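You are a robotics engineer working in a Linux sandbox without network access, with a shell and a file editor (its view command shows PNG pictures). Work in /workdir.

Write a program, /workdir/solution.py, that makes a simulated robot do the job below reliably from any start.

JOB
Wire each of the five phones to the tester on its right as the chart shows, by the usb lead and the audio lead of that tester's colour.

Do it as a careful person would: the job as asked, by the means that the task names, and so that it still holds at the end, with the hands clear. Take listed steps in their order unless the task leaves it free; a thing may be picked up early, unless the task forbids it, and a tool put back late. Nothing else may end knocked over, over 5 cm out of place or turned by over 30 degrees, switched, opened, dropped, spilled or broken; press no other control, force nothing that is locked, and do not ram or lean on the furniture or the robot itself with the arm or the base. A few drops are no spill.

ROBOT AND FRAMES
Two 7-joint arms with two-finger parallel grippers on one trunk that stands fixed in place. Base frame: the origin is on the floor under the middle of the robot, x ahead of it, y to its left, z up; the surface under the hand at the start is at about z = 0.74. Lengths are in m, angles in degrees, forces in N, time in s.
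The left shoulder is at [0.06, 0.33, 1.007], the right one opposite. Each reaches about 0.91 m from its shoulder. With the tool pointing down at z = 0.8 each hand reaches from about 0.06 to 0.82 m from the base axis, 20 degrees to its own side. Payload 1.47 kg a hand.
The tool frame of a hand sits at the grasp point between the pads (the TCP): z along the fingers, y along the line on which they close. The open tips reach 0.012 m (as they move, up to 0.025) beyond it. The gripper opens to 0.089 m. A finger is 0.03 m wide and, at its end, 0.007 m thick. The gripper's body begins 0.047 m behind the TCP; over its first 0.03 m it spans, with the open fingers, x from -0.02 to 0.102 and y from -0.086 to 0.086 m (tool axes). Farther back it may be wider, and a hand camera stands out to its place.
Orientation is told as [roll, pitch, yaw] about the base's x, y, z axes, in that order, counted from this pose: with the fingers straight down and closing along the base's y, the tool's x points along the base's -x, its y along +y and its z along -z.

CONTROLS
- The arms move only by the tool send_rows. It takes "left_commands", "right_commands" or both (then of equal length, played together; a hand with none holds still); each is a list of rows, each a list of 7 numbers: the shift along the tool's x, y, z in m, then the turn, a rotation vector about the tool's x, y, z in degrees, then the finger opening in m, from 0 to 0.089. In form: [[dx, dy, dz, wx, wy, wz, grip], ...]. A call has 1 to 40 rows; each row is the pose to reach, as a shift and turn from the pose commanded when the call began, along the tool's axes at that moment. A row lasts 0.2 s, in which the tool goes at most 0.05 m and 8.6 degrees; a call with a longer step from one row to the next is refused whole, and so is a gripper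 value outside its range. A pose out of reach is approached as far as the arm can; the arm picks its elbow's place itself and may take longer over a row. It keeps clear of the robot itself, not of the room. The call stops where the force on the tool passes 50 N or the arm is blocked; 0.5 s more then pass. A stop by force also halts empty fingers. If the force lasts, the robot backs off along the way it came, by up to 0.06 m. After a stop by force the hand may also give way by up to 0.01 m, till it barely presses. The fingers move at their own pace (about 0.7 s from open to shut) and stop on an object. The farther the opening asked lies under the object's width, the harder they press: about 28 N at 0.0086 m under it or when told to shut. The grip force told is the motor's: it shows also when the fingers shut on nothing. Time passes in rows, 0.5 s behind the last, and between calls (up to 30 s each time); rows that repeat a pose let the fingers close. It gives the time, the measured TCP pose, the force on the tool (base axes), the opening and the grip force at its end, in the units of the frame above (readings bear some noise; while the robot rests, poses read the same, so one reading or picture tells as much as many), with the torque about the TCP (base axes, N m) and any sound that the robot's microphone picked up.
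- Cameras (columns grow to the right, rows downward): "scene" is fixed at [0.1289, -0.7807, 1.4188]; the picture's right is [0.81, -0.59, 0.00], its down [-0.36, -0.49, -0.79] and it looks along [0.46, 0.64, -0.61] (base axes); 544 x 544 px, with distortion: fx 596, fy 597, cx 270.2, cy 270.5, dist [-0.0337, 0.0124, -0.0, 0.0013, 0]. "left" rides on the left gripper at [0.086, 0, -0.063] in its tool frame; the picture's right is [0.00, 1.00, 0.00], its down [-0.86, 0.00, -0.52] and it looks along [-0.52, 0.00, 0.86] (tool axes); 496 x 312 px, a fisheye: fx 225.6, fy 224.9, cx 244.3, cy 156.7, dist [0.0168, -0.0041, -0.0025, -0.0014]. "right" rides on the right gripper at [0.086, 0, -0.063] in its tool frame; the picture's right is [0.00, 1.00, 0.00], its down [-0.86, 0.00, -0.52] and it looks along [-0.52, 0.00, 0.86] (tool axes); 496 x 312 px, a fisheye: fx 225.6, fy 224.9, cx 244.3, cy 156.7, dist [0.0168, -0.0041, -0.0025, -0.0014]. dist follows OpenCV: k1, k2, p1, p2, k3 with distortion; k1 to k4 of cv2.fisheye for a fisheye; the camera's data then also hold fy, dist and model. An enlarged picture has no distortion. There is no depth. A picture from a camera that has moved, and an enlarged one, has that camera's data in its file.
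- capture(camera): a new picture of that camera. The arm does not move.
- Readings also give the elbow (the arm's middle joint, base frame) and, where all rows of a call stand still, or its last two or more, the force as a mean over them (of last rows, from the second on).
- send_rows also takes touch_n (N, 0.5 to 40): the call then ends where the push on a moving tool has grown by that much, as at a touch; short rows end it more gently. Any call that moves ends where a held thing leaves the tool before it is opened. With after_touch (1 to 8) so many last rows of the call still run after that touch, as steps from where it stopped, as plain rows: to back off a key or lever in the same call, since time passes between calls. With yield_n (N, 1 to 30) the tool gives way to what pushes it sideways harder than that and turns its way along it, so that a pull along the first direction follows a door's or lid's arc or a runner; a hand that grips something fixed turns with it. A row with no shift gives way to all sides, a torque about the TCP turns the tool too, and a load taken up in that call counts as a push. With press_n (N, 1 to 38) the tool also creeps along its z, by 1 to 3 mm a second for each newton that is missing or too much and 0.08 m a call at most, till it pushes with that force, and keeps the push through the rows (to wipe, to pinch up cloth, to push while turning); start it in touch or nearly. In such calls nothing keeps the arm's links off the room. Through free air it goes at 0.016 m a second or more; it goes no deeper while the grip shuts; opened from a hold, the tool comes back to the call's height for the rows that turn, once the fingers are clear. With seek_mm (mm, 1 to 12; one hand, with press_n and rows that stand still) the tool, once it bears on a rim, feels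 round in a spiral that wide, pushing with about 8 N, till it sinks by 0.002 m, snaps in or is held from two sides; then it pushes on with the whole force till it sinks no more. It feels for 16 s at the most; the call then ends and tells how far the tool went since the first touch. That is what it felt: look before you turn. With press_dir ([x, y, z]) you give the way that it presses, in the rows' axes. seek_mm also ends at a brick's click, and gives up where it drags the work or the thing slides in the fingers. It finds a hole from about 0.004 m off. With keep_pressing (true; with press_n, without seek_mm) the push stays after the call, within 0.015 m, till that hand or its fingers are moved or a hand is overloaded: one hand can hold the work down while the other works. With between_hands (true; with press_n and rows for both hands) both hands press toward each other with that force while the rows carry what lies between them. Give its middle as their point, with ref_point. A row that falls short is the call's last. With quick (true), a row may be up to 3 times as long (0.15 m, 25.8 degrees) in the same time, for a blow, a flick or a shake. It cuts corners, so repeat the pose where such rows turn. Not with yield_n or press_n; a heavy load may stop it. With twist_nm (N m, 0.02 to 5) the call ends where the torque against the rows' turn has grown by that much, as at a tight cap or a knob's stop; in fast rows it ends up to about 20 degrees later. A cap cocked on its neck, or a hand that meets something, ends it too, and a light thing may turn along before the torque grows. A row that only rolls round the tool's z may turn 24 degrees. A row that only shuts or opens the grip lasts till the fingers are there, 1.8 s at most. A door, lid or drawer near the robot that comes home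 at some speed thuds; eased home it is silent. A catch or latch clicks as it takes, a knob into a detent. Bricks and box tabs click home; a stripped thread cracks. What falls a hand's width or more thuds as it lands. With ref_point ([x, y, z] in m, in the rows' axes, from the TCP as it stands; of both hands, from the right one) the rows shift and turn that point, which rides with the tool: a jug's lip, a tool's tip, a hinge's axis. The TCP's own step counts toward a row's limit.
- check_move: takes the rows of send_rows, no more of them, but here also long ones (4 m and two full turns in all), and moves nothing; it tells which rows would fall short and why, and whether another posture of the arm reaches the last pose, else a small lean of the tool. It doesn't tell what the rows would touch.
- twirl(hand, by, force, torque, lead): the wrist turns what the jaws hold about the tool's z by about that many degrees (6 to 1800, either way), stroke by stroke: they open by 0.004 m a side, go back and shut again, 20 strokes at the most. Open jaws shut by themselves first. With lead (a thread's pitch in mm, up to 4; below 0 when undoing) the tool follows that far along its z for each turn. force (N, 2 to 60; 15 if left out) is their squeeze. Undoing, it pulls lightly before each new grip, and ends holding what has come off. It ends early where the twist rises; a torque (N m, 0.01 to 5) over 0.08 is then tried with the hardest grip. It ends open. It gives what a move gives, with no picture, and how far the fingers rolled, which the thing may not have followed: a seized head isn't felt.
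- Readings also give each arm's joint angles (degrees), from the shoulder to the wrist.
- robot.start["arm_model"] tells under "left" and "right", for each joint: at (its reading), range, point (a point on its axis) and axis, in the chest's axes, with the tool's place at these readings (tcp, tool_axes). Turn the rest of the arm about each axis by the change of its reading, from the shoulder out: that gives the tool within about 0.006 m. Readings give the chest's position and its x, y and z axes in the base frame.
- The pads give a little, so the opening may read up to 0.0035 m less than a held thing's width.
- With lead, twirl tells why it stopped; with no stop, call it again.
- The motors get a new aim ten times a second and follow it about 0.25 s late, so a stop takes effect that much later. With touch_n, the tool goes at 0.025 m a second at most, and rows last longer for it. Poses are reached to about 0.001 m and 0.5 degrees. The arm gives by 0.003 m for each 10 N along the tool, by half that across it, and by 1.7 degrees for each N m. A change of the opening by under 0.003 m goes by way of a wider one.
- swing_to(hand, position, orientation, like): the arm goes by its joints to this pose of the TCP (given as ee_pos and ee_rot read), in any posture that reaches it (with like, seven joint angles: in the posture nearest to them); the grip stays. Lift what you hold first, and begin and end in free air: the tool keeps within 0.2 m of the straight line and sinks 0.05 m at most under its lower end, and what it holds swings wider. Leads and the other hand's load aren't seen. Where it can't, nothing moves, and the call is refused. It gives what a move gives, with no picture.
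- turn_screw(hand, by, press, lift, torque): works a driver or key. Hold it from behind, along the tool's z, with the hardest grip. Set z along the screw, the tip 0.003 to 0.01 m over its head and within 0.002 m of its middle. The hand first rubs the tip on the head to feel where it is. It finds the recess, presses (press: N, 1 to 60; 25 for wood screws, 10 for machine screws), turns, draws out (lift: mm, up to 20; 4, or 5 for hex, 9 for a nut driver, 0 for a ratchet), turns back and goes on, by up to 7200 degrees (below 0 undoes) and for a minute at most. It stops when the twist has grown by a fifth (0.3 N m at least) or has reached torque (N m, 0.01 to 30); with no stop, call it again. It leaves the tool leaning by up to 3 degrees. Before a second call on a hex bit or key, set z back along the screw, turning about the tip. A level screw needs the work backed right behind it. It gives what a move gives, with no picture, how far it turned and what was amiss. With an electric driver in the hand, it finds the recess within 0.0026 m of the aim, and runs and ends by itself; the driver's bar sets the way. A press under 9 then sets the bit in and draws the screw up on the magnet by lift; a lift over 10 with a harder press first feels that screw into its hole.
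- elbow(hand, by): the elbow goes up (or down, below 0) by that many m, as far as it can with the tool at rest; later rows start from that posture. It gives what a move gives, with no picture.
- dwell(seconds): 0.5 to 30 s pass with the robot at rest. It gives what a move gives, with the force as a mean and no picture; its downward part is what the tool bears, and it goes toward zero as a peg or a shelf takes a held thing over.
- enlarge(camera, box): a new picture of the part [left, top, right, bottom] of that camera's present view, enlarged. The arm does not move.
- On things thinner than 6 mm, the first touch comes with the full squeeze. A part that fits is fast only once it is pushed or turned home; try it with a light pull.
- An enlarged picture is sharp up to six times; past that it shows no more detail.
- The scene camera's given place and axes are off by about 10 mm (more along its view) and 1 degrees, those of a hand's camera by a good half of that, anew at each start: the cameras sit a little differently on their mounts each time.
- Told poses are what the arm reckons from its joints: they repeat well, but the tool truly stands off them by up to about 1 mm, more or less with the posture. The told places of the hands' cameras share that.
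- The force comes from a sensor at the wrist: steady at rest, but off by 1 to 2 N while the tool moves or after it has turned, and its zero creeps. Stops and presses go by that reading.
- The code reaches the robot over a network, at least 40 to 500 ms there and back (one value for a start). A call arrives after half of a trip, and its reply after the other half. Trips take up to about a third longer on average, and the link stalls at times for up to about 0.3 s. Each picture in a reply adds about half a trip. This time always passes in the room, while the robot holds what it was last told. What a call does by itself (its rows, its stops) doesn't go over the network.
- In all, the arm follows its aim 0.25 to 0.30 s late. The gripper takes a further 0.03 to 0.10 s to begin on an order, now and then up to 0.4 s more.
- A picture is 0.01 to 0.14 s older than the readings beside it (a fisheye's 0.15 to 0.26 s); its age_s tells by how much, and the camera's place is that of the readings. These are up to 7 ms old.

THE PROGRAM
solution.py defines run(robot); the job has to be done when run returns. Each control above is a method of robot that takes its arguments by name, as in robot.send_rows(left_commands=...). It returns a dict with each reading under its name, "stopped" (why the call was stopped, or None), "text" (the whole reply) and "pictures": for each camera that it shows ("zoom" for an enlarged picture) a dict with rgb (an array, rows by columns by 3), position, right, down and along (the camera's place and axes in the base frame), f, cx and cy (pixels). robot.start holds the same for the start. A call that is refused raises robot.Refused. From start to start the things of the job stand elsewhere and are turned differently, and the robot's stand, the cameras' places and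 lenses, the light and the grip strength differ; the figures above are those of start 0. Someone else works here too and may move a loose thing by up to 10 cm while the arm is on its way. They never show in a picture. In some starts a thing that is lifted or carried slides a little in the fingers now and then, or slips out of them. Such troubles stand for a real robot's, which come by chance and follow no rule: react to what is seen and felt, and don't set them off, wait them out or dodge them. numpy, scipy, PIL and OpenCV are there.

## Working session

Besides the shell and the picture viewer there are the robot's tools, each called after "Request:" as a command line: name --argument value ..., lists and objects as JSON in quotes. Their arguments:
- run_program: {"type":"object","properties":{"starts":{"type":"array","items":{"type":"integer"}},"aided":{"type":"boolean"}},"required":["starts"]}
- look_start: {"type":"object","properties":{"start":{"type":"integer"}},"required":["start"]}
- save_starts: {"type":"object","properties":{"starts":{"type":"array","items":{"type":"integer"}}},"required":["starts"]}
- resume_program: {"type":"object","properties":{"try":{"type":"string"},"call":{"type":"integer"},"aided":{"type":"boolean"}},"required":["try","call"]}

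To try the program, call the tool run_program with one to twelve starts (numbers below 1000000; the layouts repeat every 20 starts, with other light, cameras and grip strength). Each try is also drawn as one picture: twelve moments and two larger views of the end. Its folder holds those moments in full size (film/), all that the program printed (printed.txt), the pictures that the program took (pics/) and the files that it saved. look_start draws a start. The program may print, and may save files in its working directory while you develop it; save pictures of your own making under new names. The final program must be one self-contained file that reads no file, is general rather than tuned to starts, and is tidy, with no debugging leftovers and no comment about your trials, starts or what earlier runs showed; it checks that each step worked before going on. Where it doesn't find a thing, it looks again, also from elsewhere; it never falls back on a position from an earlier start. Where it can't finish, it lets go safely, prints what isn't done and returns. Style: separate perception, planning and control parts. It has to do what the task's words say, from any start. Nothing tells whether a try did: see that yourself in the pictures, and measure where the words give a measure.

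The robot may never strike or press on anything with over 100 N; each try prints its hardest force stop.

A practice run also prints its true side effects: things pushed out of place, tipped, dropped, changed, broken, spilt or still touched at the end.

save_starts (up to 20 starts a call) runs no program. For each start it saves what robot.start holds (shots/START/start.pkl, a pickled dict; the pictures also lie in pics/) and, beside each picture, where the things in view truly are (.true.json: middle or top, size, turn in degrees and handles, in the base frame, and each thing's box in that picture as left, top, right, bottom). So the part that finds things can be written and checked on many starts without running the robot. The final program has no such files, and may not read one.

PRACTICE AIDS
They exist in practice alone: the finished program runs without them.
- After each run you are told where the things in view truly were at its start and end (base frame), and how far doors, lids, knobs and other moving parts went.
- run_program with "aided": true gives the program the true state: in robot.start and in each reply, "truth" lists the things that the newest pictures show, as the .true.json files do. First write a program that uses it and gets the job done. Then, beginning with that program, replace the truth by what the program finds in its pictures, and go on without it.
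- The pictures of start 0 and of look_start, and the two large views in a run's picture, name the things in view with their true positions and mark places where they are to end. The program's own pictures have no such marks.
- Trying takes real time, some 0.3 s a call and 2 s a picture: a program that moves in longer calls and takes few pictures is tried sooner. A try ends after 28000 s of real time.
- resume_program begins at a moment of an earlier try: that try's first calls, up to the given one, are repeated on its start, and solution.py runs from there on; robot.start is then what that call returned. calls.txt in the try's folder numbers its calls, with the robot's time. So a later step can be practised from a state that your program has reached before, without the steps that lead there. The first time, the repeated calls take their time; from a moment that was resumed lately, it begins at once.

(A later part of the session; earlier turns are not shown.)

```bash
cd /workdir && cat src/50_control.py
```

```text
# ======================================================================================
# Control: hands
# ======================================================================================

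ROW_TIME, ROWS_PER_CALL = 0.2, 40
MAX_STEP, MAX_TURN = 0.045, 8 * DEG
HOVER_HEIGHT = 0.075        # at which the finger tips clear the rack

# Joint angles with the elbow out, which leave the wrist room to turn either way; the second
# set gives the same shape with the shoulder turned round.
POSTURES = [[-75, 48, 112, 110, -36, 95, -135], [105, -48, -68, 110, -36, 95, -135]]
ELBOW_HEIGHTS = (1.16, 1.25)


class Setback(Exception):
    """A step did not work. The hands let go, and the table is looked at afresh."""


def tool_frame(pose):
    """The TCP and the tool's axes for a pose (x, y, z, roll, pitch, yaw) of the finger tips."""
    axes = turn(*pose[3:]) @ TOOL_DOWN
    return pose[:3] - FINGER_REACH * axes[:, 2], axes


def raised(pose, height):
    return np.array([*pose[:2], height, *pose[3:]])


def advanced(pose, distance):
    return np.array([pose[0] + distance, *pose[1:]])


def along_legs(waypoints, speed, smoothing=2, rest=0):
    """Poses, one for each row, along straight legs; smoothed over some rows, with some at rest after them."""
    waypoints = np.array(waypoints)
    legs = np.diff(waypoints, axis=0)
    turns = np.linalg.norm(legs[:, 3:], axis=1)
    lengths = np.linalg.norm(legs[:, :3], axis=1) + FINGER_REACH * turns
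    marks = np.append(0, np.cumsum(np.maximum(lengths / min(speed * ROW_TIME, MAX_STEP), turns / MAX_TURN) + 1e-6))
    count = int(np.ceil(marks[-1]))
    progress = np.arange(2 - smoothing, count + smoothing + rest) / count * marks[-1]
    return np.stack([np.convolve(np.interp(progress, marks, column), np.ones(smoothing) / smoothing, "valid")
                     for column in waypoints.T], axis=1)


class Hand:
    """One arm with its gripper and camera. Poses are those of the middle of the finger tips."""

    def __init__(self, body, side):
        self.body, self.side, self.sign = body, side, SIDES[side]
        self.frame, self.mount_error = Frame(NOMINAL_TABLE_Z * UP), np.zeros(6)
        self.pose = self.measured_pose()
        self.opening = min(self.width, WIDE_OPEN)
        self.first_sight = body.readings["pictures"][side], self.frame, tool_frame(self.pose)

    def reading(self, name):
        return self.body.readings[f"{self.side}_{name}"]

    @property
    def width(self):
        return self.reading("grip_width")

    def use_frame(self, frame, mount_error):
        self.frame, self.mount_error = frame, mount_error
        self.pose = self.measured_pose()

    def measured_pose(self):
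        angles = np.radians(self.reading("ee_rot"))
        angles[2] = own_yaw(self.side, angles[2] - self.frame.yaw)
        return np.append(self.frame.from_base(self.reading("ee_pos")) - FINGER_REACH * turn(*angles) @ UP, angles)

    def is_at(self, pose, slack=1):
        gap = self.measured_pose() - pose
        return np.linalg.norm(gap[:3]) < slack * 3 * MM and np.linalg.norm(wrap(gap[3:])) < slack * 1.5 * DEG

    def rows(self, poses):
        origin, axes = tool_frame(self.pose)
        rows = []
        for tcp, new_axes in map(tool_frame, poses):
            twist = Rotation.from_matrix(axes.T @ new_axes).as_rotvec(degrees=True)
            rows.append([*((tcp - origin) @ axes).tolist(), *twist.tolist(), float(self.opening)])
        return rows

    def go(self, *waypoints, speed=0.2, smoothing=2, rest=0, **options):
        """Moves through the waypoints; tells whether it got there."""
        return self.body.play({self: along_legs([self.pose, *waypoints], speed, smoothing, rest)}, **options)

    def grip(self, opening, *waypoints, speed=0.12):
        """Sets the fingers, then moves on through the waypoints, if any; gives the opening reached."""
        self.opening = min(opening, WIDE_OPEN)
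        path = along_legs([self.pose, *waypoints], speed) if waypoints else [self.pose]
        self.body.play({self: np.array([self.pose, *path])})
        return self.width

    def way_to(self, pose):
        """Waypoints to a pose, led in by a rise clear of the rack if the hand is low."""
        return [raised(self.pose, HOVER_HEIGHT), pose] if self.pose[2] < 0.055 else [pose]

    def catch_up(self, pose):
        """Gets the hand to a pose that it may have fallen short of; a lower elbow gives the wrist more room."""
        for attempt in range(3):
            self.pose = self.measured_pose()
            if self.is_at(pose):
                break
            if attempt:
                self.body.call("elbow", hand=self.side, by=-0.03)
            self.go(*self.way_to(pose), rest=2)
        self.pose = self.measured_pose()
        return self.is_at(pose)

    def mend_posture(self):
        """Swings the arm into its working posture if it is in another one. The hand must be high up."""
        angles = self.reading("joint angles")
        if angles[1] > 0 > angles[6] and ELBOW_HEIGHTS[0] < self.reading("elbow")[2] < ELBOW_HEIGHTS[1]:
            return
        for posture in POSTURES:
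            try:
                self.body.call("swing_to", hand=self.side, position=list(self.reading("ee_pos")),
                               orientation=list(self.reading("ee_rot")), like=posture)
                break
            except Setback as e:
                log('swing refused', e)  #DBG
                continue
        log('swung', self.side, angles, self.reading("joint angles"), self.reading("elbow"), self.body.readings['time'], self.body.readings['stopped'])  #DBG
        self.pose = self.measured_pose()

    def view_of(self, picture):
        return View(picture, self.frame, self.mount_error)

    def look(self):
        return self.view_of(self.body.robot.capture(camera=self.side)["pictures"][self.side])

    def look_at(self, points):
        """An enlarged view that holds these points, as far as the camera sees them."""
        tcp, axes = tool_frame(self.measured_pose())
        picture, first_frame, (first_tcp, first_axes) = self.first_sight
        as_at_first = first_tcp + (np.reshape(points, (-1, 3)) - tcp) @ axes @ first_axes.T
        pixels = View(picture, first_frame, self.mount_error).project(as_at_first)
        size = np.array(picture["rgb"].shape[1::-1])
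        low = np.clip(pixels.min(axis=0), 0, size - 30)
        high = np.clip(pixels.max(axis=0), low + 30, size)
        box = [int(value) for value in (*low, *high)]
        return self.view_of(self.body.robot.enlarge(camera=self.side, box=box)["pictures"]["zoom"])


class Body:
    """The link to the robot, with its newest readings."""

    def __init__(self, robot):
        self.robot, self.readings = robot, robot.start
        self.hands = {side: Hand(self, side) for side in SIDES}

    def call(self, control, **arguments):
        try:
            self.readings = getattr(self.robot, control)(**arguments)
        except self.robot.Refused as refusal:
            raise Setback(f"a move was refused: {refusal}") from refusal

    def heard(self, sound):
        return sound in str(self.readings.get("heard"))

    def play(self, paths, **options):
        """Plays paths of poses for one hand or both; tells whether they ran to their ends."""
        length = max(map(len, paths.values()))
        turns_far = any(np.ptp(path[:, 5]) > 160 * DEG for path in paths.values())
        for indices in np.array_split(np.arange(length), np.ceil(length / (20 if turns_far else ROWS_PER_CALL))):
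            parts = {hand: path[np.minimum(indices, len(path) - 1)] for hand, path in paths.items()}
            self.call("send_rows", **{f"{hand.side}_commands": hand.rows(part) for hand, part in parts.items()}, **options)
            arrived = not self.readings["stopped"] and all(hand.is_at(part[-1], slack=3) for hand, part in parts.items())
            for hand, part in parts.items():
                hand.pose = part[-1] if arrived else hand.measured_pose()
                log('   ', hand.side[0], '%.1f' % self.readings['time'], len(part), mm(part[-1]), 'err', mm(hand.measured_pose() - part[-1]), 'F', np.round(hand.reading('contact_force'), 1), 'w %.1f' % (hand.width * 1000), np.round(hand.reading('joint angles')).astype(int), 'e%.2f' % hand.reading('elbow')[2], (self.readings['stopped'] or '')[:110], self.readings.get('heard', ''), '' if arrived or self.readings['stopped'] else 'SHORT ' + self.readings['text'][:300].replace('\n', ' '))  #DBG
            if not arrived:
                return False
        return True

    def travel(self, goals):
        """Takes empty hands through free air to their poses, and lets them come to rest.
        Gives the hands that got there."""
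        self.play({hand: along_legs([hand.pose, *hand.way_to(goal)], speed=0.22, rest=2) for hand, goal in goals.items()})
        return [hand for hand, goal in goals.items() if hand.catch_up(goal)]
```

```bash
cd /workdir && cat src/60_skills.py; cat dev/main8* ; cat dev/main1*
```

```text
# ======================================================================================
# Control: the steps of the job
# ======================================================================================

TOUCH_FORCE, SNAG_FORCE, PUSH_FORCE = 4, 6, 16
DEEPEST_SAG = 0.014         # of a cable that lies beyond the table's edge
STEEPEST_PITCH = -27 * DEG  # of a hand before a socket
ROUNDS = 90

# For the pictures in which the rack is sought: ahead and aside of the robot, height, and pitch in degrees.
SEARCH_POSES = [(0.44, 0.25, 0.29, -10), (0.36, 0.16, 0.33, -20), (0.48, 0.32, 0.30, -10)]
# For the pictures that calibrate a hand's camera: station, distance, height, then yaw, pitch and roll in degrees.
CALIBRATION_POSES = [(1, 0.17, 0.17, 0, -10, 0), (1, 0.07, 0.07, -15, -5, 0), (1, 0.07, 0.07, 45, -5, 0),
                     (1, 0.07, 0.07, 0, -10, 18), (1, 0.07, 0.07, 0, -10, -18), (1, 0.07, 0.07, 0, -32, 0),
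                     (2, 0.07, 0.06, 0, 0, 0), (1, 0.07, 0.06, 0, 0, 0)]
# For the pictures of the table: the left hand's place, height and pitch in degrees, and how far aside it looks.
SURVEY_POSES = [(-0.14 + 0.24j, 0.28, 15, (0.12, 0.37)), (-0.17 + 0.29j, 0.30, 10, (0.15, 0.46)),
                (-0.10 + 0.20j, 0.30, 20, (0.10, 0.40))]


class Worker:
    """Carries out the steps that the planner picks, and checks each of them."""

    def __init__(self, robot):
        self.body = Body(robot)
        self.hands = list(self.body.hands.values())
        self.planner = None

    # ---- Getting one's bearings

    def set_up(self):
        """Finds the rack and calibrates the hands' cameras on its sockets, from one place or another."""
        views = []
        for ahead, aside, height, pitch in SEARCH_POSES:
            for hand in self.hands:
                hand.use_frame(Frame(NOMINAL_TABLE_Z * UP), np.zeros(6))
                hand.opening = WIDE_OPEN
            self.rise({hand: pose_at(complex(ahead, hand.sign * aside), height, pitch=pitch * DEG) for hand in self.hands})
            views += [hand.look() for hand in self.hands]
            found = find_rack(views) or find_rack(views[-2:])
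            log('rack', found)  #DBG
            if found and self.calibrate_on(*found):
                return
        raise Setback("the rack of stations is not to be seen")

    def calibrate_on(self, rack, colours):
        sockets, shots = sockets_of(colours), []
        for hand in self.hands:
            hand.use_frame(rack, hand.mount_error)
        for station, distance, height, *angles in CALIBRATION_POSES:
            yaw, pitch, roll = np.radians(angles)
            middles = {hand: 1j * hand.sign * station * STATION_PITCH for hand in self.hands}
            self.body.travel({hand: pose_at(middle - distance * heading(hand.sign * yaw), height,
                                            hand.sign * yaw, pitch, hand.sign * roll) for hand, middle in middles.items()})
            shots += [(hand.side, hand.look_at(above(middle + np.array([-0.08j, 0.08j]), SOCKET_HEIGHT)).picture,
                       [socket for socket in sockets if abs(socket.left - middle.imag) < 0.07])
                      for hand, middle in middles.items()]
        fitted = calibrate(rack, shots)
        log('cal', fitted and [(f.origin, round(f.yaw / DEG, 2), e) for f, e in fitted.values()])  #DBG
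        save('cal', (rack, shots, fitted))  #DBG
        if fitted:
            self.planner = Planner(sockets, fitted["left"][0])
            for hand in self.hands:
                hand.use_frame(*fitted[hand.side])
        return bool(fitted)

    # ---- Looking and getting about

    def rise(self, goals):
        """Takes the hands to poses high over the table, where the arms can be put in order."""
        for hand in self.hands:
            if hand.pose[2] > 0.24:
                hand.mend_posture()
        self.body.travel(goals)

    def approach(self, hand, goal):
        """Brings one empty hand to its work while the other gets out of its way."""
        other, = (other for other in self.hands if other is not hand)
        goals = {hand: goal}
        if other.sign * (other.pose[1] - goal[1]) < 0.4 or other.pose[2] < 0.2:
            aside = other.frame.from_base([0.42, other.sign * 0.42, 0])
            goals[other] = pose_at(under(aside), 0.3, yaw=other.sign * 20 * DEG)
        if hand not in self.body.travel(goals):
            raise Setback("the hand did not get to its place")

    def survey(self, variant):
        """Looks at the whole table from above, with both hands."""
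        place, height, pitch, asides = SURVEY_POSES[variant % len(SURVEY_POSES)]
        for hand in self.hands:
            hand.opening = WIDE_OPEN if hand.pose[2] > 0.055 else hand.opening
        self.body.travel({hand: pose_at(complex(place.real, hand.sign * place.imag), height, pitch=pitch * DEG)
                          for hand in self.hands})
        views = [hand.look_at(above(lattice([-0.37, 0], [hand.sign * aside]), 0)) for hand in self.hands for aside in asides]
        for hand in self.hands:
            if hand.pose[2] > 0.24:
                hand.mend_posture()
        half_width = max(asides) + 0.19
        save('survey', (views, set(self.planner.seated), half_width))  #DBG
        return Table(views, Grid(complex(-0.41, -half_width), complex(-0.004, half_width), 0.8 * MM))

    def look_closely(self, hand, place, yaw, pitch=0.0, height=BODY_HEIGHT / 2):
        """Hovers over a place with open fingers and looks at what lies there."""
        hand.opening = 0.06
        self.approach(hand, pose_at(place, HOVER_HEIGHT, yaw, pitch))
        view = hand.look_at(above(place + lattice([-0.05, 0.045], [-0.045, 0.045]) * heading(yaw), 0))
        low, high = place - 0.06 - 0.06j, place + 0.06 + 0.06j
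        save('close', (view, low, high, height, set(self.planner.seated)))  #DBG
        return Table([view], Grid(low, complex(min(high.real, -0.004), high.imag), 0.4 * MM), height)

    def check_seats(self):
        """Looks at each station from above; a plug that looks wrong from two sides no longer counts as seated."""
        for colour in dict.fromkeys(socket.colour for socket in self.planner.sockets):
            doubtful = [socket for socket in self.planner.seated if socket.colour == colour]
            for offset in (-0.02, -0.04 + 0.03j):
                if doubtful:
                    middle = 1j * np.mean([socket.left for socket in doubtful])
                    hand = self.body.hands[max(self.planner.arms, key=lambda arm: arm.outwards(middle)).side]
                    self.approach(hand, pose_at(middle + offset, 0.13))
                    view = hand.look_at(above(middle + lattice([-0.04], [-0.08, 0.08]), SOCKET_HEIGHT))
                    save('seat', (view, doubtful))  #DBG
                    doubtful = [socket for socket in doubtful if not looks_seated(view, socket)]
            self.planner.seated -= set(doubtful)

    # ---- Taking and letting go

    def take(self, hand, grasp, pitch=0.0, depth=4 * MM):
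        """Goes down round a thing, to the grasp's height or till the fingers feel the table, and shuts
        them; gives its width."""
        corner = FINGER_HALF_WIDTH * np.sin(abs(pitch))
        heights = 0.02, 0.008, grasp.height or -depth
        near, low, lowest = (pose_at(grasp.place, corner + height, grasp.yaw, pitch) for height in heights)
        hand.opening = grasp.opening
        path = np.vstack([along_legs([hand.pose, raised(near, 0.05), near], speed=0.08), along_legs([near, low], speed=0.04)])
        if self.body.play({hand: path}):
            hand.go(lowest, speed=0.01, smoothing=1, touch_n=TOUCH_FORCE)
        if hand.measured_pose()[2] > corner + 4.5 * MM:
            raise Setback("the fingers did not get down to the table")
        return hand.grip(0.0)

    def carry(self, hand, *waypoints):
        """Moves what a hand holds, gently enough that a snagged cable pulls no plug out."""
        width = hand.width
        if not hand.go(*waypoints, rest=1, touch_n=SNAG_FORCE):
            raise Setback("the lead is caught or has slipped")
        if hand.width < 0.6 * width:
            raise Setback("the lead has slipped")

    def put_down(self, hand):
        """Lowers to the table what a hand holds, opens the fingers and raises them."""
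        if hand.width > 0.8 * MM and hand.pose[2] > 5 * MM:
            hand.go(raised(hand.pose, 2 * MM), touch_n=TOUCH_FORCE)
        self.release(hand)

    def release(self, hand):
        hand.grip(hand.width + 5 * MM, raised(hand.pose, max(hand.pose[2], HOVER_HEIGHT)))

    def let_go(self):
        """Ends whatever the hands were doing; a plug is put down clear of the rack."""
        for hand in self.hands:
            if hand.opening < hand.width:
                if hand.pose[2] > 0.02 and hand.pose[0] > -0.09:
                    hand.go(advanced(hand.pose, -0.09 - hand.pose[0]), speed=0.04)
                self.put_down(hand)
            elif hand.pose[2] < 0.055:
                hand.go(raised(hand.pose, HOVER_HEIGHT))

    # ---- Moving a lead

    def move(self, step):
        hand, grasp = self.body.hands[step.arm.side], step.grasp
        table = self.look_closely(hand, grasp.place, grasp.yaw, height=CABLE_RADIUS)
        shift = find_cable_again(table, step.end.socket.colour, step.piece)
        log('move', short(step), 'grasp', cmm(grasp.place), round(grasp.yaw / DEG), 'open %.1f' % (grasp.opening * 1000), grasp.height, 'shift', shift is not None and cmm(shift), 'landing', cmm(step.landing))  #DBG
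        if shift is None:
            raise Setback("the lead is no longer where it was")
        width = self.take(hand, replace(grasp, place=grasp.place + shift), depth=DEEPEST_SAG)
        if not 0.27 * step.width < width < step.width + 1.1 * MM:
            raise Setback("the fingers did not get just that lead")
        self.carry(hand, *step.way)
        self.put_down(hand)

    # ---- Plugging in

    def plug_in(self, step):
        hand, socket = self.body.hands[step.arm.side], step.end.socket
        reach = self.take_plug(hand, step)
        self.push_home(hand, socket, self.aim(hand, socket, reach))
        self.release(hand)

    def take_plug(self, hand, step):
        """Finds the plug again and takes it; gives the way from the finger tips to the front of its body."""
        plug, socket = step.end.plug, step.end.socket
        table = self.look_closely(hand, plug.at(plug.length / 2 - GRASP_BACK), *step.arm.way_to_hold(plug, socket))
        alike = [seen for seen in table.plugs(plug.colour) if seen.unlikeness(socket.kind) < plug.unlikeness(socket.kind) + 2]
        log('close', short(step), 'was', cmm(plug.middle), round(plug.yaw / DEG), [(cmm(p.middle), round(p.yaw / DEG), '%.1fx%.1f m%.2f' % (p.length * 1e3, p.width * 1e3, p.misfit)) for p in table.plugs(plug.colour)])  #DBG
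        if not alike:
            raise Setback("the plug is no longer where it was")
        plug = min(alike, key=lambda seen: abs(seen.middle - plug.middle) / 0.01 + seen.unlikeness(socket.kind))
        hold = step.arm.way_to_hold(plug, socket)
        grasp = hold and plug_grasp(plug, hold[0], Room(table, self.planner.seated))[1]
        if not grasp:
            raise Setback("the plug cannot be taken as it lies")
        log('grasp', 'open %.1f' % (grasp.opening * 1000), grasp.height, np.round(np.degrees(hold)))  #DBG
        width = self.take(hand, grasp, hold[1])
        on_its_side = abs(width - BODY_HEIGHT) < 1.1 * MM
        if on_its_side and socket.kind != "audio":
            self.tip_over(hand, self.planner.records[socket.key].steps)
            raise Setback("the plug lay on its side")
        if not on_its_side and abs(width - PLUGS[socket.kind].width) > 1.1 * MM:
            raise Setback("the fingers did not get just the plug")
        tips, height = hand.measured_pose(), PLUGS[socket.kind].width if on_its_side else BODY_HEIGHT
        return np.array([((plug.front - under(tips)) / heading(plug.yaw)).real, 0, height / 2 - tips[2]])

    def tip_over(self, hand, attempt):
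        """Lets a plug that is held on its side down aslant, so that it comes to lie flat."""
        place = complex(min(hand.pose[0], -0.085), hand.pose[1])
        aslant = pose_at(place, 0.032, hand.sign * 5 * DEG, roll=(-1) ** attempt * 40 * DEG)
        self.carry(hand, raised(hand.pose, CARRY_HEIGHT), raised(aslant, CARRY_HEIGHT), aslant)
        hand.grip(0.025, pose_at(place, HOVER_HEIGHT))

    def aim(self, hand, socket, reach):
        """Carries a plug before its socket and looks at both; gives the pose at which it will be home and level."""
        pitch = hand.pose[4]
        ready = advanced(np.append(socket.point - reach, [0, pitch, 0]), -0.046 + 0.1 * pitch)
        self.carry(hand, raised(hand.pose, CARRY_HEIGHT), raised(ready, CARRY_HEIGHT), ready)
        hand.pose = hand.measured_pose()
        front = hand.pose[:3] + reach
        view = hand.look_at([*above(under(front) + lattice([-0.04], [-0.015, 0.015]), front[2]), socket.point + 0.014 * UP])
        save('held', (view, None, socket, front))  #DBG
        held = find_held_plug(view, socket, front)
        if held is None:
            raise Setback("the plug has slid in the fingers")
        contrast, mouth = find_socket(view, socket, 3 * MM)
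        log('held', 'reach', mm(reach), 'plug', mm(held[0] - front), 'droop %.1f' % (held[1] / DEG), 'mouth', contrast > LEAST_CONTRAST and mm(mouth - socket.point))  #DBG
        front, droop = held
        tilt = max(-droop, STEEPEST_PITCH - pitch) if abs(droop) > 2.5 * DEG else 0
        target = above(1j * (mouth[1] if contrast > LEAST_CONTRAST else socket.left), SOCKET_HEIGHT)
        return np.append(target - turn(pitch=tilt) @ (front - hand.pose[:3]), [0, pitch + tilt, 0])

    def push(self, hand, home, *lead_in):
        """Pushes on towards a pose and a little beyond; tells whether the plug snapped in."""
        start = [hand.pose, *lead_in]
        path = along_legs([start[-1], advanced(home, 7 * MM)], 0.01, smoothing=1)
        self.body.play({hand: np.vstack([along_legs(start, 0.025, smoothing=1), path]) if lead_in else path}, touch_n=PUSH_FORCE)
        log('push', self.body.heard("snap"), mm(hand.measured_pose() - home))  #DBG
        return self.body.heard("snap")

    def seek(self, hand, home):
        """Feels round for the mouth with a plug that bears on the rim; tells whether it snapped in."""
        ahead = tool_frame(hand.pose)[1][0]
        self.body.play({hand: hand.pose[None]}, press_n=PUSH_FORCE, seek_mm=4, press_dir=ahead.tolist())
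        hand.pose = hand.measured_pose()
        log('seek', self.body.heard("snap"), mm(hand.measured_pose() - home))  #DBG
        return self.body.heard("snap")

    def push_home(self, hand, socket, home):
        """Pushes the plug in till it snaps."""
        pin_length = PLUGS[socket.kind].pin_length
        snapped = self.push(hand, home, advanced(home, -pin_length - 5 * MM))
        if not snapped and hand.pose[0] < home[0] - pin_length / 2 and hand.width > 6 * MM:
            snapped = self.seek(hand, home)
        if not snapped:
            raise Setback("the plug did not go in")
        hand.go(hand.measured_pose(), smoothing=1)

    # ---- The whole job

    def attempt(self, step):
        """Carries out a step; tells whether it worked."""
        try:
            self.move(step) if isinstance(step, Move) else self.plug_in(step)
        except Setback as setback:
            log('SETBACK', short(step), setback)  #DBG
            self.let_go()
            return False
        return True

    def work(self):
        self.set_up()
        vain_looks = 0
        for _ in range(ROUNDS):
            step = self.planner.next_step(self.survey(vain_looks))
            if step:
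                worked = self.attempt(step)
                self.planner.note(step, worked)
            vain_looks = 0 if step else vain_looks + 1
            if not self.planner.open_sockets or vain_looks == len(SURVEY_POSES):
                seated = len(self.planner.seated)
                self.check_seats()
                if len(self.planner.seated) == seated:
                    break

    def withdraw(self):
        self.let_go()
        self.body.travel({hand: pose_at(under(hand.frame.from_base([0.42, hand.sign * 0.28, 0])), 0.3, hand.sign * 10 * DEG)
                          for hand in self.hands})


def run(robot):
    worker = Worker(robot)
    for part in (worker.work, worker.withdraw):
        try:
            part()
        except (Setback, robot.Refused) as trouble:
            print(f"Broke off: {trouble}.")
    if worker.planner is None:
        print("Not done: no lead is plugged in.")
    else:
        print("\n".join(f"Not done: {socket}." for socket in worker.planner.open_sockets) or "All plugs are seated.")
def run(robot):
    w=Worker(robot); w.set_up(); B=w.body
    kind=['audio','wide','small'][int(round(abs(robot.start['left_ee_pos'][0])*1e4))%3]
    g=globals(); old=g['plug_grasp']
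    tests=[(0.003,0,''),(0.0045,0,''),(None,7,'light'),(None,7,'free'),(None,12,'light'),(None,12,'free'),(None,12,'tilt'),(0.003,-6,'light')]
    sock=None
    for height,err,how in tests:
        table=w.survey(0); P=w.planner; room=Room(table,P.seated)
        offers=[(r+0.0*abs(s.end.plug.middle-1j*s.end.socket.left)*20,s) for c in COLOURS for l in table.leads(c,P.sockets,P.seated) if l.paths for r,s in P.plug_ins(table,room,l) if s.end.socket.kind==kind and sock in (None,s.end.socket)]
        if not offers: print('no offer'); sock=None; continue
        step=min(offers,key=lambda o:o[0])[1]; sock=step.end.socket; hand=B.hands[step.arm.side]
        g['plug_grasp']=lambda *a:(lambda c,gr:(c,gr and replace(gr,height=height)))(*old(*a))
        out=[kind,height,err,how]
        try:
            reach=w.take_plug(hand,step); g['plug_grasp']=old
            out.append('z%.1f w%.1f'%(hand.measured_pose()[2]*1e3,hand.width*1e3))
            home=w.aim(hand,sock,reach); pin=PLUGS[kind].pin_length; out.append('tilt%.0f'%(home[4]/DEG))
            def about(pose,point,a): return np.append(point+turn(pitch=a)@(pose[:3]-point),[0,pose[4]+a,0])
            h2=about(home,sock.point+[pin,0,0],err*DEG)
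            def st(tag,s): out.append('%s%s%.1f'%(tag,'+' if s else '-',(hand.measured_pose()[0]-h2[0])*1e3)); return s
            s=st('push',w.push(hand,h2,advanced(h2,-pin-5*MM)))
            if not s and hand.pose[0]<h2[0]-pin/2: s=st('seek',w.seek(hand,h2))
            for k in range(3):
                if s or not how: break
                here=hand.measured_pose(); width=hand.width
                if how=='light':
                    hand.go(advanced(here,-1.5*MM),smoothing=1); hand.grip(width-1.5*MM)
                    hand.go(advanced(hand.pose,3.5*MM),speed=0.005,smoothing=1,touch_n=12); s=st('L(F%.0f)'%hand.reading('finger_force'),B.heard('snap'))
                    hand.grip(0)
                elif how=='free':
                    hand.go(advanced(here,-1.5*MM),smoothing=1); hand.grip(width+3*MM); hand.go(np.array([hand.pose[0]-2*MM,*home[1:]])); hand.grip(0); out.append('w%.1f'%(hand.width*1e3))
                elif how=='tilt':
                    hand.go(advanced(here,-1.5*MM),smoothing=1); hand.go(about(hand.pose,sock.point+[0.003,0,0],-6*DEG),speed=0.01,touch_n=20)
                if not s: s=st('push',w.push(hand,np.array([h2[0],*hand.pose[1:]])))
            hand.go(hand.measured_pose(),smoothing=1)
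            hand.go(advanced(hand.pose,-0.03),speed=0.03)
            r=w.aim(hand,sock,reach); out.append('after tilt%.0f dx%.1f dz%.1f'%((r[4]-hand.pose[4])/DEG,(r[0]-home[0])*1e3,(r[2]-home[2])*1e3))
            hand.go(raised(np.append(hand.pose[:3],[0,r[4],0]),0.04))
        except Setback as e: out.append(str(e))
        g['plug_grasp']=old; w.let_go(); print(*out); log('TEST',*out)
import os
_run=run
def run(robot):
    try: _run(robot)
    finally:
        L=open('log.txt').read().split('\n')
        print('wall %.0f cpu %.0f'%(_tm.time()-_t0,_tm.process_time()),'relays',sum(l.startswith('relay') for l in L),'seeks',sum(l.startswith('seek') for l in L),[l[8:] for l in L if l.startswith('SETBACK')])
```

Request:
run_program --starts '[11,12,0,1,3,7]'

```text
start 11: the program ran to its end; ended at 366 s after 245 calls; force stops 0; side effects: none; picture: runs/012_start11/film.png
truly, at the start (base frame, m): red charging lead middle [0.327, 0.14, 0.743]; red small usb plug middle [0.418, 0.187, 0.744], turned -72.0 degrees; red wide usb plug middle [0.424, 0.149, 0.744], turned -75.0 degrees; red audio lead middle [0.405, 0.246, 0.742]; red audio plug middle [0.498, 0.291, 0.744], turned -76.0 degrees; red audio plug middle [0.508, 0.25, 0.744], turned -76.0 degrees; yellow charging lead middle [0.312, 0.372, 0.742]; yellow small usb plug middle [0.405, 0.335, 0.744], turned -124.0 degrees; yellow wide usb plug middle [0.381, 0.3, 0.744], turned -124.0 degrees; yellow audio lead middle [0.374, 0.018, 0.742]; yellow audio plug middle [0.477, 0.006, 0.744], turned -109.0 degrees; yellow audio plug middle [0.463, -0.034, 0.744], turned -109.0 degrees; green charging lead middle [0.312, -0.15, 0.744]; green small usb plug middle [0.409, -0.146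, 0.744], turned -98.0 degrees; green wide usb plug middle [0.409, -0.182, 0.745], turned -100.0 degrees; green audio lead middle [0.401, 0.141, 0.742]
truly, at the end (base frame, m): red charging lead middle [0.327, 0.14, 0.743]; red small usb plug middle [0.418, 0.187, 0.744], turned -72.0 degrees; red wide usb plug middle [0.424, 0.149, 0.744], turned -75.0 degrees; red audio lead middle [0.381, 0.252, 0.742]; red audio plug middle [0.49, 0.289, 0.744], turned -78.0 degrees; red audio plug middle [0.471, 0.215, 0.744], turned -90.0 degrees; yellow charging lead middle [0.312, 0.372, 0.742]; yellow small usb plug middle [0.405, 0.335, 0.744], turned -124.0 degrees; yellow wide usb plug middle [0.381, 0.3, 0.744], turned -124.0 degrees; yellow audio lead middle [0.374, 0.018, 0.742]; yellow audio plug middle [0.477, 0.006, 0.744], turned -109.0 degrees; yellow audio plug middle [0.463, -0.034, 0.744], turned -109.0 degrees; green charging lead middle [0.312, -0.15, 0.744]; green small usb plug middle [0.409, -0.146, 0.744], turned -98.0 degrees; green wide usb plug middle [0.409, -0.182, 0.745], turned -100.0 degrees; green audio lead middle [0.401, 0.141, 0.742]
audio 0.003 0  z3.2 w9.6 tilt0 push+1.0 after tilt0 dx0.2 dz0.0
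audio 0.0045 0  z3.9 w9.6 tilt0 push+0.5 after tilt0 dx0.1 dz0.0
audio None 7 light z-1.5 w9.6 tilt0 push--5.5 L(F5)--5.2 push--1.6 L(F4)--2.1 push+-0.5 after tilt-7 dx2.1 dz-2.3
audio None 7 free z-1.3 w9.6 tilt-0 push--5.2 w9.6 push+-2.9 after tilt-11 dx3.1 dz-3.8
audio None 12 light z-1.4 w9.6 tilt0 push--6.0 L(F4)--6.1 push--6.0 L(F4)--5.3 push--5.2 L(F4)--3.9 push--3.2 after tilt-16 dx9.5 dz-5.3
audio None 12 free z-1.4 w9.6 tilt0 push--6.2 w9.6 push+-2.4 after tilt0 dx-0.7 dz0.0
audio None 12 tilt z-1.3 w9.6 tilt0 push--6.7 push--4.9 push+0.7 after tilt1 dx-0.1 dz-0.4
audio 0.003 -6 light z2.9 w9.6 tilt0 push--3.3 L(F4)--3.5 push+0.6 after tilt6 dx0.5 dz-0.4

start 12: the program ran to its end; ended at 369 s after 199 calls; force stops 0; side effects: none; picture: runs/012_start12/film.png
truly, at the start (base frame, m): red charging lead middle [0.534, 0.235, 0.745]; red small usb plug middle [0.633, 0.234, 0.744], turned -104.0 degrees; red wide usb plug middle [0.623, 0.193, 0.744], turned -104.0 degrees; red audio lead middle [0.46, 0.241, 0.742]; red audio plug middle [0.545, 0.3, 0.744], turned -67.0 degrees; red audio plug middle [0.56, 0.264, 0.744], turned -67.0 degrees; yellow charging lead middle [0.504, 0.317, 0.743]; yellow small usb plug middle [0.574, 0.389, 0.744], turned -57.0 degrees; yellow wide usb plug middle [0.596, 0.353, 0.744], turned -58.0 degrees; yellow audio lead middle [0.554, 0.03, 0.742]; yellow audio plug middle [0.651, 0.064, 0.744], turned -83.0 degrees; yellow audio plug middle [0.657, 0.023, 0.744], turned -83.0 degrees; green charging lead middle [0.541, -0.12, 0.742]; green small usb plug middle [0.638, -0.097, 0.744], turned -88.0 degrees; green wide usb plug middle [0.64, -0.139, 0.744], turned -88.0 degrees; green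 audio lead middle [0.503, 0.163, 0.742]
truly, at the end (base frame, m): red charging lead middle [0.534, 0.235, 0.745]; red small usb plug middle [0.633, 0.234, 0.744], turned -104.0 degrees; red wide usb plug middle [0.623, 0.193, 0.744], turned -104.0 degrees; red audio lead middle [0.46, 0.241, 0.742]; red audio plug middle [0.545, 0.3, 0.744], turned -67.0 degrees; red audio plug middle [0.56, 0.264, 0.744], turned -67.0 degrees; yellow charging lead middle [0.504, 0.317, 0.743]; yellow small usb plug middle [0.574, 0.389, 0.744], turned -57.0 degrees; yellow wide usb plug middle [0.596, 0.353, 0.744], turned -58.0 degrees; yellow audio lead middle [0.574, 0.009, 0.743]; yellow audio plug middle [0.653, 0.065, 0.744], turned -76.0 degrees; yellow audio plug middle [0.68, 0.031, 0.744], turned -70.0 degrees; green charging lead middle [0.541, -0.12, 0.742]; green small usb plug middle [0.639, -0.096, 0.744], turned -88.0 degrees; green wide usb plug middle [0.64, -0.139, 0.744], turned -88.0 degrees; green audio lead middle [0.555, -0.009, 0.743]
audio 0.003 0  z3.1 w9.5 tilt0 push+0.2 after tilt0 dx-0.4 dz0.0
no offer
audio None 7 light z-0.5 w9.5 tilt0 push--5.6 L(F5)--5.6 push--1.9 L(F5)--2.3 push+-0.6 after tilt-4 dx1.0 dz-0.6
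audio None 7 free z-0.3 w9.5 tilt-0 push--5.9 w9.5 push+-3.4 after tilt6 dx-1.6 dz0.0
audio None 12 light z-0.6 w9.5 tilt0 push--15.3 seek--14.4 L(F5)--13.9 push--13.7 L(F5)--13.2 push--13.3 L(F5)--12.9 push--12.8 after tilt-13 dx5.3 dz-4.7
audio None 12 free z-0.5 w9.5 tilt-0 push--12.8 seek--12.9 w0.0 push-4.0 w0.0 push-4.1 w0.0 push-4.0 the plug has slid in the fingers
no offer
audio 0.003 -6 light the fingers did not get just the plug

start 0: the program ran to its end; ended at 356 s after 212 calls; force stops 0; side effects: none; picture: runs/012_start0/film.png
truly, at the start (base frame, m): red charging lead middle [0.37, 0.101, 0.743]; red small usb plug middle [0.468, 0.123, 0.744], turned -90.0 degrees; red wide usb plug middle [0.468, 0.081, 0.744], turned -90.0 degrees; red audio lead middle [0.34, 0.16, 0.742]; red audio plug middle [0.433, 0.205, 0.744], turned -76.0 degrees; red audio plug middle [0.443, 0.164, 0.744], turned -76.0 degrees; yellow charging lead middle [0.398, 0.369, 0.742]; yellow small usb plug middle [0.495, 0.345, 0.744], turned -116.0 degrees; yellow wide usb plug middle [0.477, 0.307, 0.744], turned -116.0 degrees; yellow audio lead middle [0.387, 0.027, 0.742]; yellow audio plug middle [0.489, 0.011, 0.744], turned -110.0 degrees; yellow audio plug middle [0.474, -0.029, 0.744], turned -109.0 degrees; green charging lead middle [0.405, -0.165, 0.742]; green small usb plug middle [0.504, -0.15, 0.744], turned -93.0 degrees; green wide usb plug middle [0.501, -0.192, 0.744], turned -93.0 degrees; green audio lead middle [0.44, 0.123, 0.742]
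truly, at the end (base frame, m): red charging lead middle [0.37, 0.101, 0.743]; red small usb plug middle [0.468, 0.123, 0.744], turned -90.0 degrees; red wide usb plug middle [0.468, 0.08, 0.744], turned -91.0 degrees; red audio lead middle [0.345, 0.158, 0.742]; red audio plug middle [0.445, 0.192, 0.744], turned -78.0 degrees; red audio plug middle [0.443, 0.164, 0.744], turned -76.0 degrees; yellow charging lead middle [0.422, 0.168, 0.744]; yellow small usb plug middle [0.486, 0.293, 0.744], turned -31.0 degrees; yellow wide usb plug middle [0.515, 0.089, 0.744], turned -93.0 degrees; yellow audio lead middle [0.387, 0.027, 0.742]; yellow audio plug middle [0.489, 0.011, 0.744], turned -110.0 degrees; yellow audio plug middle [0.474, -0.028, 0.744], turned -110.0 degrees; green charging lead middle [0.405, -0.165, 0.742]; green small usb plug middle [0.504, -0.15, 0.744], turned -93.0 degrees; green wide usb plug middle [0.501, -0.192, 0.744], turned -93.0 degrees; green audio lead middle [0.44, 0.123, 0.742]
wide 0.003 0  z3.3 w15.8 tilt0 push+2.7 after tilt0 dx0.5 dz0.0
no offer
wide None 7 light z-0.8 w15.8 tilt0 push+2.2 after tilt-12 dx4.1 dz-4.0
wide None 7 free z-1.1 w15.8 tilt0 push-0.7 w15.8 push+-1.7 after tilt-18 dx6.7 dz-6.2
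wide None 12 light z-1.2 w15.8 tilt0 push--1.9 L(F5)--2.1 push--1.0 L(F6)--0.5 push--0.1 L(F5)-0.2 push-1.1 after tilt-19 dx10.7 dz-5.6
wide None 12 free z-1.0 w15.8 tilt0 push--1.8 w15.8 push+-0.4 after tilt-10 dx1.8 dz-4.0
wide None 12 tilt z-1.1 w15.8 tilt0 push--1.7 push+1.7 after tilt-10 dx3.3 dz-3.7
wide 0.003 -6 light z3.3 w15.8 tilt0 push+2.0 after tilt7 dx2.1 dz-1.3

start 1: the program ran to its end; ended at 331 s after 200 calls; force stops 0; side effects: none; picture: runs/012_start1/film.png
truly, at the start (base frame, m): red charging lead middle [0.445, 0.115, 0.742]; red small usb plug middle [0.53, 0.173, 0.744], turned -66.0 degrees; red wide usb plug middle [0.54, 0.134, 0.745], turned -64.0 degrees; red audio lead middle [0.499, 0.301, 0.742]; red audio plug middle [0.598, 0.27, 0.744], turned -119.0 degrees; red audio plug middle [0.577, 0.233, 0.744], turned -119.0 degrees; yellow charging lead middle [0.397, 0.339, 0.742]; yellow small usb plug middle [0.495, 0.353, 0.744], turned -94.0 degrees; yellow wide usb plug middle [0.493, 0.311, 0.745], turned -94.0 degrees; yellow audio lead middle [0.493, -0.007, 0.742]; yellow audio plug middle [0.59, 0.027, 0.744], turned -82.0 degrees; yellow audio plug middle [0.595, -0.014, 0.744], turned -82.0 degrees; green charging lead middle [0.479, -0.193, 0.742]; green small usb plug middle [0.568, -0.148, 0.744], turned -75.0 degrees; green wide usb plug middle [0.579, -0.188, 0.744], turned -75.0 degrees; green audio lead middle [0.513, 0.087, 0.743]
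truly, at the end (base frame, m): red charging lead middle [0.445, 0.115, 0.742]; red small usb plug middle [0.53, 0.173, 0.744], turned -66.0 degrees; red wide usb plug middle [0.54, 0.134, 0.745], turned -64.0 degrees; red audio lead middle [0.499, 0.301, 0.742]; red audio plug middle [0.598, 0.27, 0.744], turned -119.0 degrees; red audio plug middle [0.577, 0.233, 0.744], turned -119.0 degrees; yellow charging lead middle [0.397, 0.339, 0.742]; yellow small usb plug middle [0.495, 0.353, 0.744], turned -94.0 degrees; yellow wide usb plug middle [0.493, 0.311, 0.745], turned -94.0 degrees; yellow audio lead middle [0.493, -0.007, 0.742]; yellow audio plug middle [0.59, 0.027, 0.744], turned -82.0 degrees; yellow audio plug middle [0.595, -0.014, 0.744], turned -82.0 degrees; green charging lead middle [0.477, -0.187, 0.742]; green small usb plug middle [0.568, -0.148, 0.744], turned -78.0 degrees; green wide usb plug middle [0.578, -0.189, 0.744], turned -77.0 degrees; green audio lead middle [0.513, 0.087, 0.743]
wide 0.003 0  z2.8 w16.0 tilt0 push+2.6 after tilt-3 dx0.4 dz-1.0
wide 0.0045 0  the fingers did not get down to the table
wide None 7 light z-0.7 w16.0 tilt-5 push+2.3 after tilt-9 dx1.3 dz-1.6
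wide None 7 free z-0.7 w16.0 tilt-5 push+2.4 after tilt-9 dx1.9 dz-1.6
wide None 12 light z-0.9 w16.0 tilt-6 push--1.7 L(F4)--1.9 push+1.2 after tilt-16 dx5.0 dz-4.0
wide None 12 free z-0.7 w16.0 tilt-5 push--0.3 w16.0 push+-1.0 after tilt-22 dx11.2 dz-4.2
wide None 12 tilt z-0.9 w16.0 tilt0 push--2.4 push+1.6 after tilt-10 dx3.3 dz-3.6
wide 0.003 -6 light z2.5 w16.0 tilt0 push+2.0 after tilt7 dx1.9 dz-1.2

start 3: the program ran to its end; ended at 224 s after 129 calls; force stops 0; side effects: none; picture: runs/012_start3/film.png
truly, at the start (base frame, m): red charging lead middle [0.355, 0.024, 0.742]; red small usb plug middle [0.441, 0.075, 0.744], turned -71.0 degrees; red wide usb plug middle [0.454, 0.035, 0.744], turned -71.0 degrees; red audio lead middle [0.406, 0.132, 0.742]; red audio plug middle [0.509, 0.141, 0.744], turned -97.0 degrees; red audio plug middle [0.504, 0.099, 0.744], turned -97.0 degrees; yellow charging lead middle [0.386, 0.235, 0.742]; yellow small usb plug middle [0.485, 0.248, 0.744], turned -94.0 degrees; yellow wide usb plug middle [0.482, 0.206, 0.744], turned -94.0 degrees; yellow audio lead middle [0.387, -0.118, 0.742]; yellow audio plug middle [0.486, -0.088, 0.744], turned -85.0 degrees; yellow audio plug middle [0.49, -0.13, 0.744], turned -85.0 degrees; green charging lead middle [0.326, -0.273, 0.742]; green small usb plug middle [0.42, -0.239, 0.744], turned -82.0 degrees; green wide usb plug middle [0.426, -0.28, 0.744], turned -82.0 degrees; green audio lead middle [0.362, -0.042, 0.742]
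truly, at the end (base frame, m): red charging lead middle [0.373, 0.149, 0.743]; red small usb plug middle [0.467, 0.205, 0.752], turned -86.0 degrees; red wide usb plug middle [0.451, 0.049, 0.744], turned -139.0 degrees; red audio lead middle [0.426, 0.155, 0.742]; red audio plug middle [0.526, 0.138, 0.744], turned -114.0 degrees; red audio plug middle [0.514, 0.097, 0.744], turned -110.0 degrees; yellow charging lead middle [0.386, 0.233, 0.742]; yellow small usb plug middle [0.485, 0.248, 0.744], turned -94.0 degrees; yellow wide usb plug middle [0.482, 0.205, 0.744], turned -86.0 degrees; yellow audio lead middle [0.387, -0.118, 0.742]; yellow audio plug middle [0.486, -0.088, 0.744], turned -85.0 degrees; yellow audio plug middle [0.49, -0.13, 0.744], turned -85.0 degrees; green charging lead middle [0.326, -0.273, 0.742]; green small usb plug middle [0.42, -0.239, 0.744], turned -82.0 degrees; green wide usb plug middle [0.426, -0.28, 0.744], turned -82.0 degrees; green audio lead middle [0.362, -0.042, 0.742]
small 0.003 0  z3.2 w12.4 tilt0 push+1.3 after tilt-3 dx0.9 dz-0.9
small 0.0045 0  the fingers did not get just the plug
small None 7 light the fingers did not get just the plug
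small None 7 free the fingers did not get just the plug
small None 12 light the fingers did not get just the plug
small None 12 free the fingers did not get just the plug
no offer
small 0.003 -6 light the fingers did not get just the plug

start 7: the program ran to its end; ended at 307 s after 198 calls; force stops 0; side effects: none; picture: runs/012_start7/film.png
truly, at the start (base frame, m): red charging lead middle [0.498, 0.104, 0.744]; red small usb plug middle [0.593, 0.139, 0.744], turned -79.0 degrees; red wide usb plug middle [0.596, 0.1, 0.744], turned -82.0 degrees; red audio lead middle [0.417, 0.194, 0.742]; red audio plug middle [0.519, 0.198, 0.744], turned -98.0 degrees; red audio plug middle [0.516, 0.163, 0.744], turned -98.0 degrees; yellow charging lead middle [0.473, 0.23, 0.743]; yellow small usb plug middle [0.556, 0.287, 0.744], turned -68.0 degrees; yellow wide usb plug middle [0.57, 0.247, 0.744], turned -69.0 degrees; yellow audio lead middle [0.503, -0.037, 0.742]; yellow audio plug middle [0.606, -0.033, 0.744], turned -100.0 degrees; yellow audio plug middle [0.599, -0.075, 0.744], turned -100.0 degrees; green charging lead middle [0.412, -0.214, 0.742]; green small usb plug middle [0.507, -0.184, 0.744], turned -84.0 degrees; green wide usb plug middle [0.511, -0.225, 0.744], turned -84.0 degrees; green audio lead middle [0.494, 0.08, 0.744]
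truly, at the end (base frame, m): red charging lead middle [0.498, 0.104, 0.744]; red small usb plug middle [0.593, 0.139, 0.744], turned -79.0 degrees; red wide usb plug middle [0.596, 0.1, 0.744], turned -82.0 degrees; red audio lead middle [0.417, 0.194, 0.742]; red audio plug middle [0.519, 0.198, 0.744], turned -98.0 degrees; red audio plug middle [0.516, 0.163, 0.744], turned -98.0 degrees; yellow charging lead middle [0.473, 0.23, 0.743]; yellow small usb plug middle [0.556, 0.287, 0.744], turned -68.0 degrees; yellow wide usb plug middle [0.57, 0.247, 0.744], turned -69.0 degrees; yellow audio lead middle [0.503, -0.039, 0.742]; yellow audio plug middle [0.606, -0.033, 0.744], turned -100.0 degrees; yellow audio plug middle [0.6, -0.073, 0.744], turned -97.0 degrees; green charging lead middle [0.46, -0.104, 0.743]; green small usb plug middle [0.568, -0.06, 0.744], turned -89.0 degrees; green wide usb plug middle [0.514, -0.218, 0.744], turned -148.0 degrees; green audio lead middle [0.494, 0.08, 0.744]
small 0.003 0  z3.4 w12.3 tilt0 push+1.0 after tilt0 dx-0.0 dz0.0
small 0.0045 0  z4.4 w12.3 tilt-4 push+1.0 after tilt0 dx-0.6 dz0.8
small None 7 light z2.8 w12.3 tilt-4 push+0.4 after tilt-8 dx1.4 dz-1.2
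small None 7 free z2.3 w12.3 tilt-3 push+0.2 after tilt-8 dx1.2 dz-1.5
small None 12 light z1.9 w12.3 tilt-4 push+0.6 after tilt-17 dx4.2 dz-3.7
small None 12 free z2.0 w12.3 tilt0 push+0.3 after tilt-22 dx6.1 dz-6.0
small None 12 tilt z3.3 w12.3 tilt-0 push+-0.4 after tilt-21 dx4.9 dz-5.7
small 0.003 -6 light z2.8 w12.3 tilt-3 push+0.4 after tilt-9 dx4.3 dz-1.4
```

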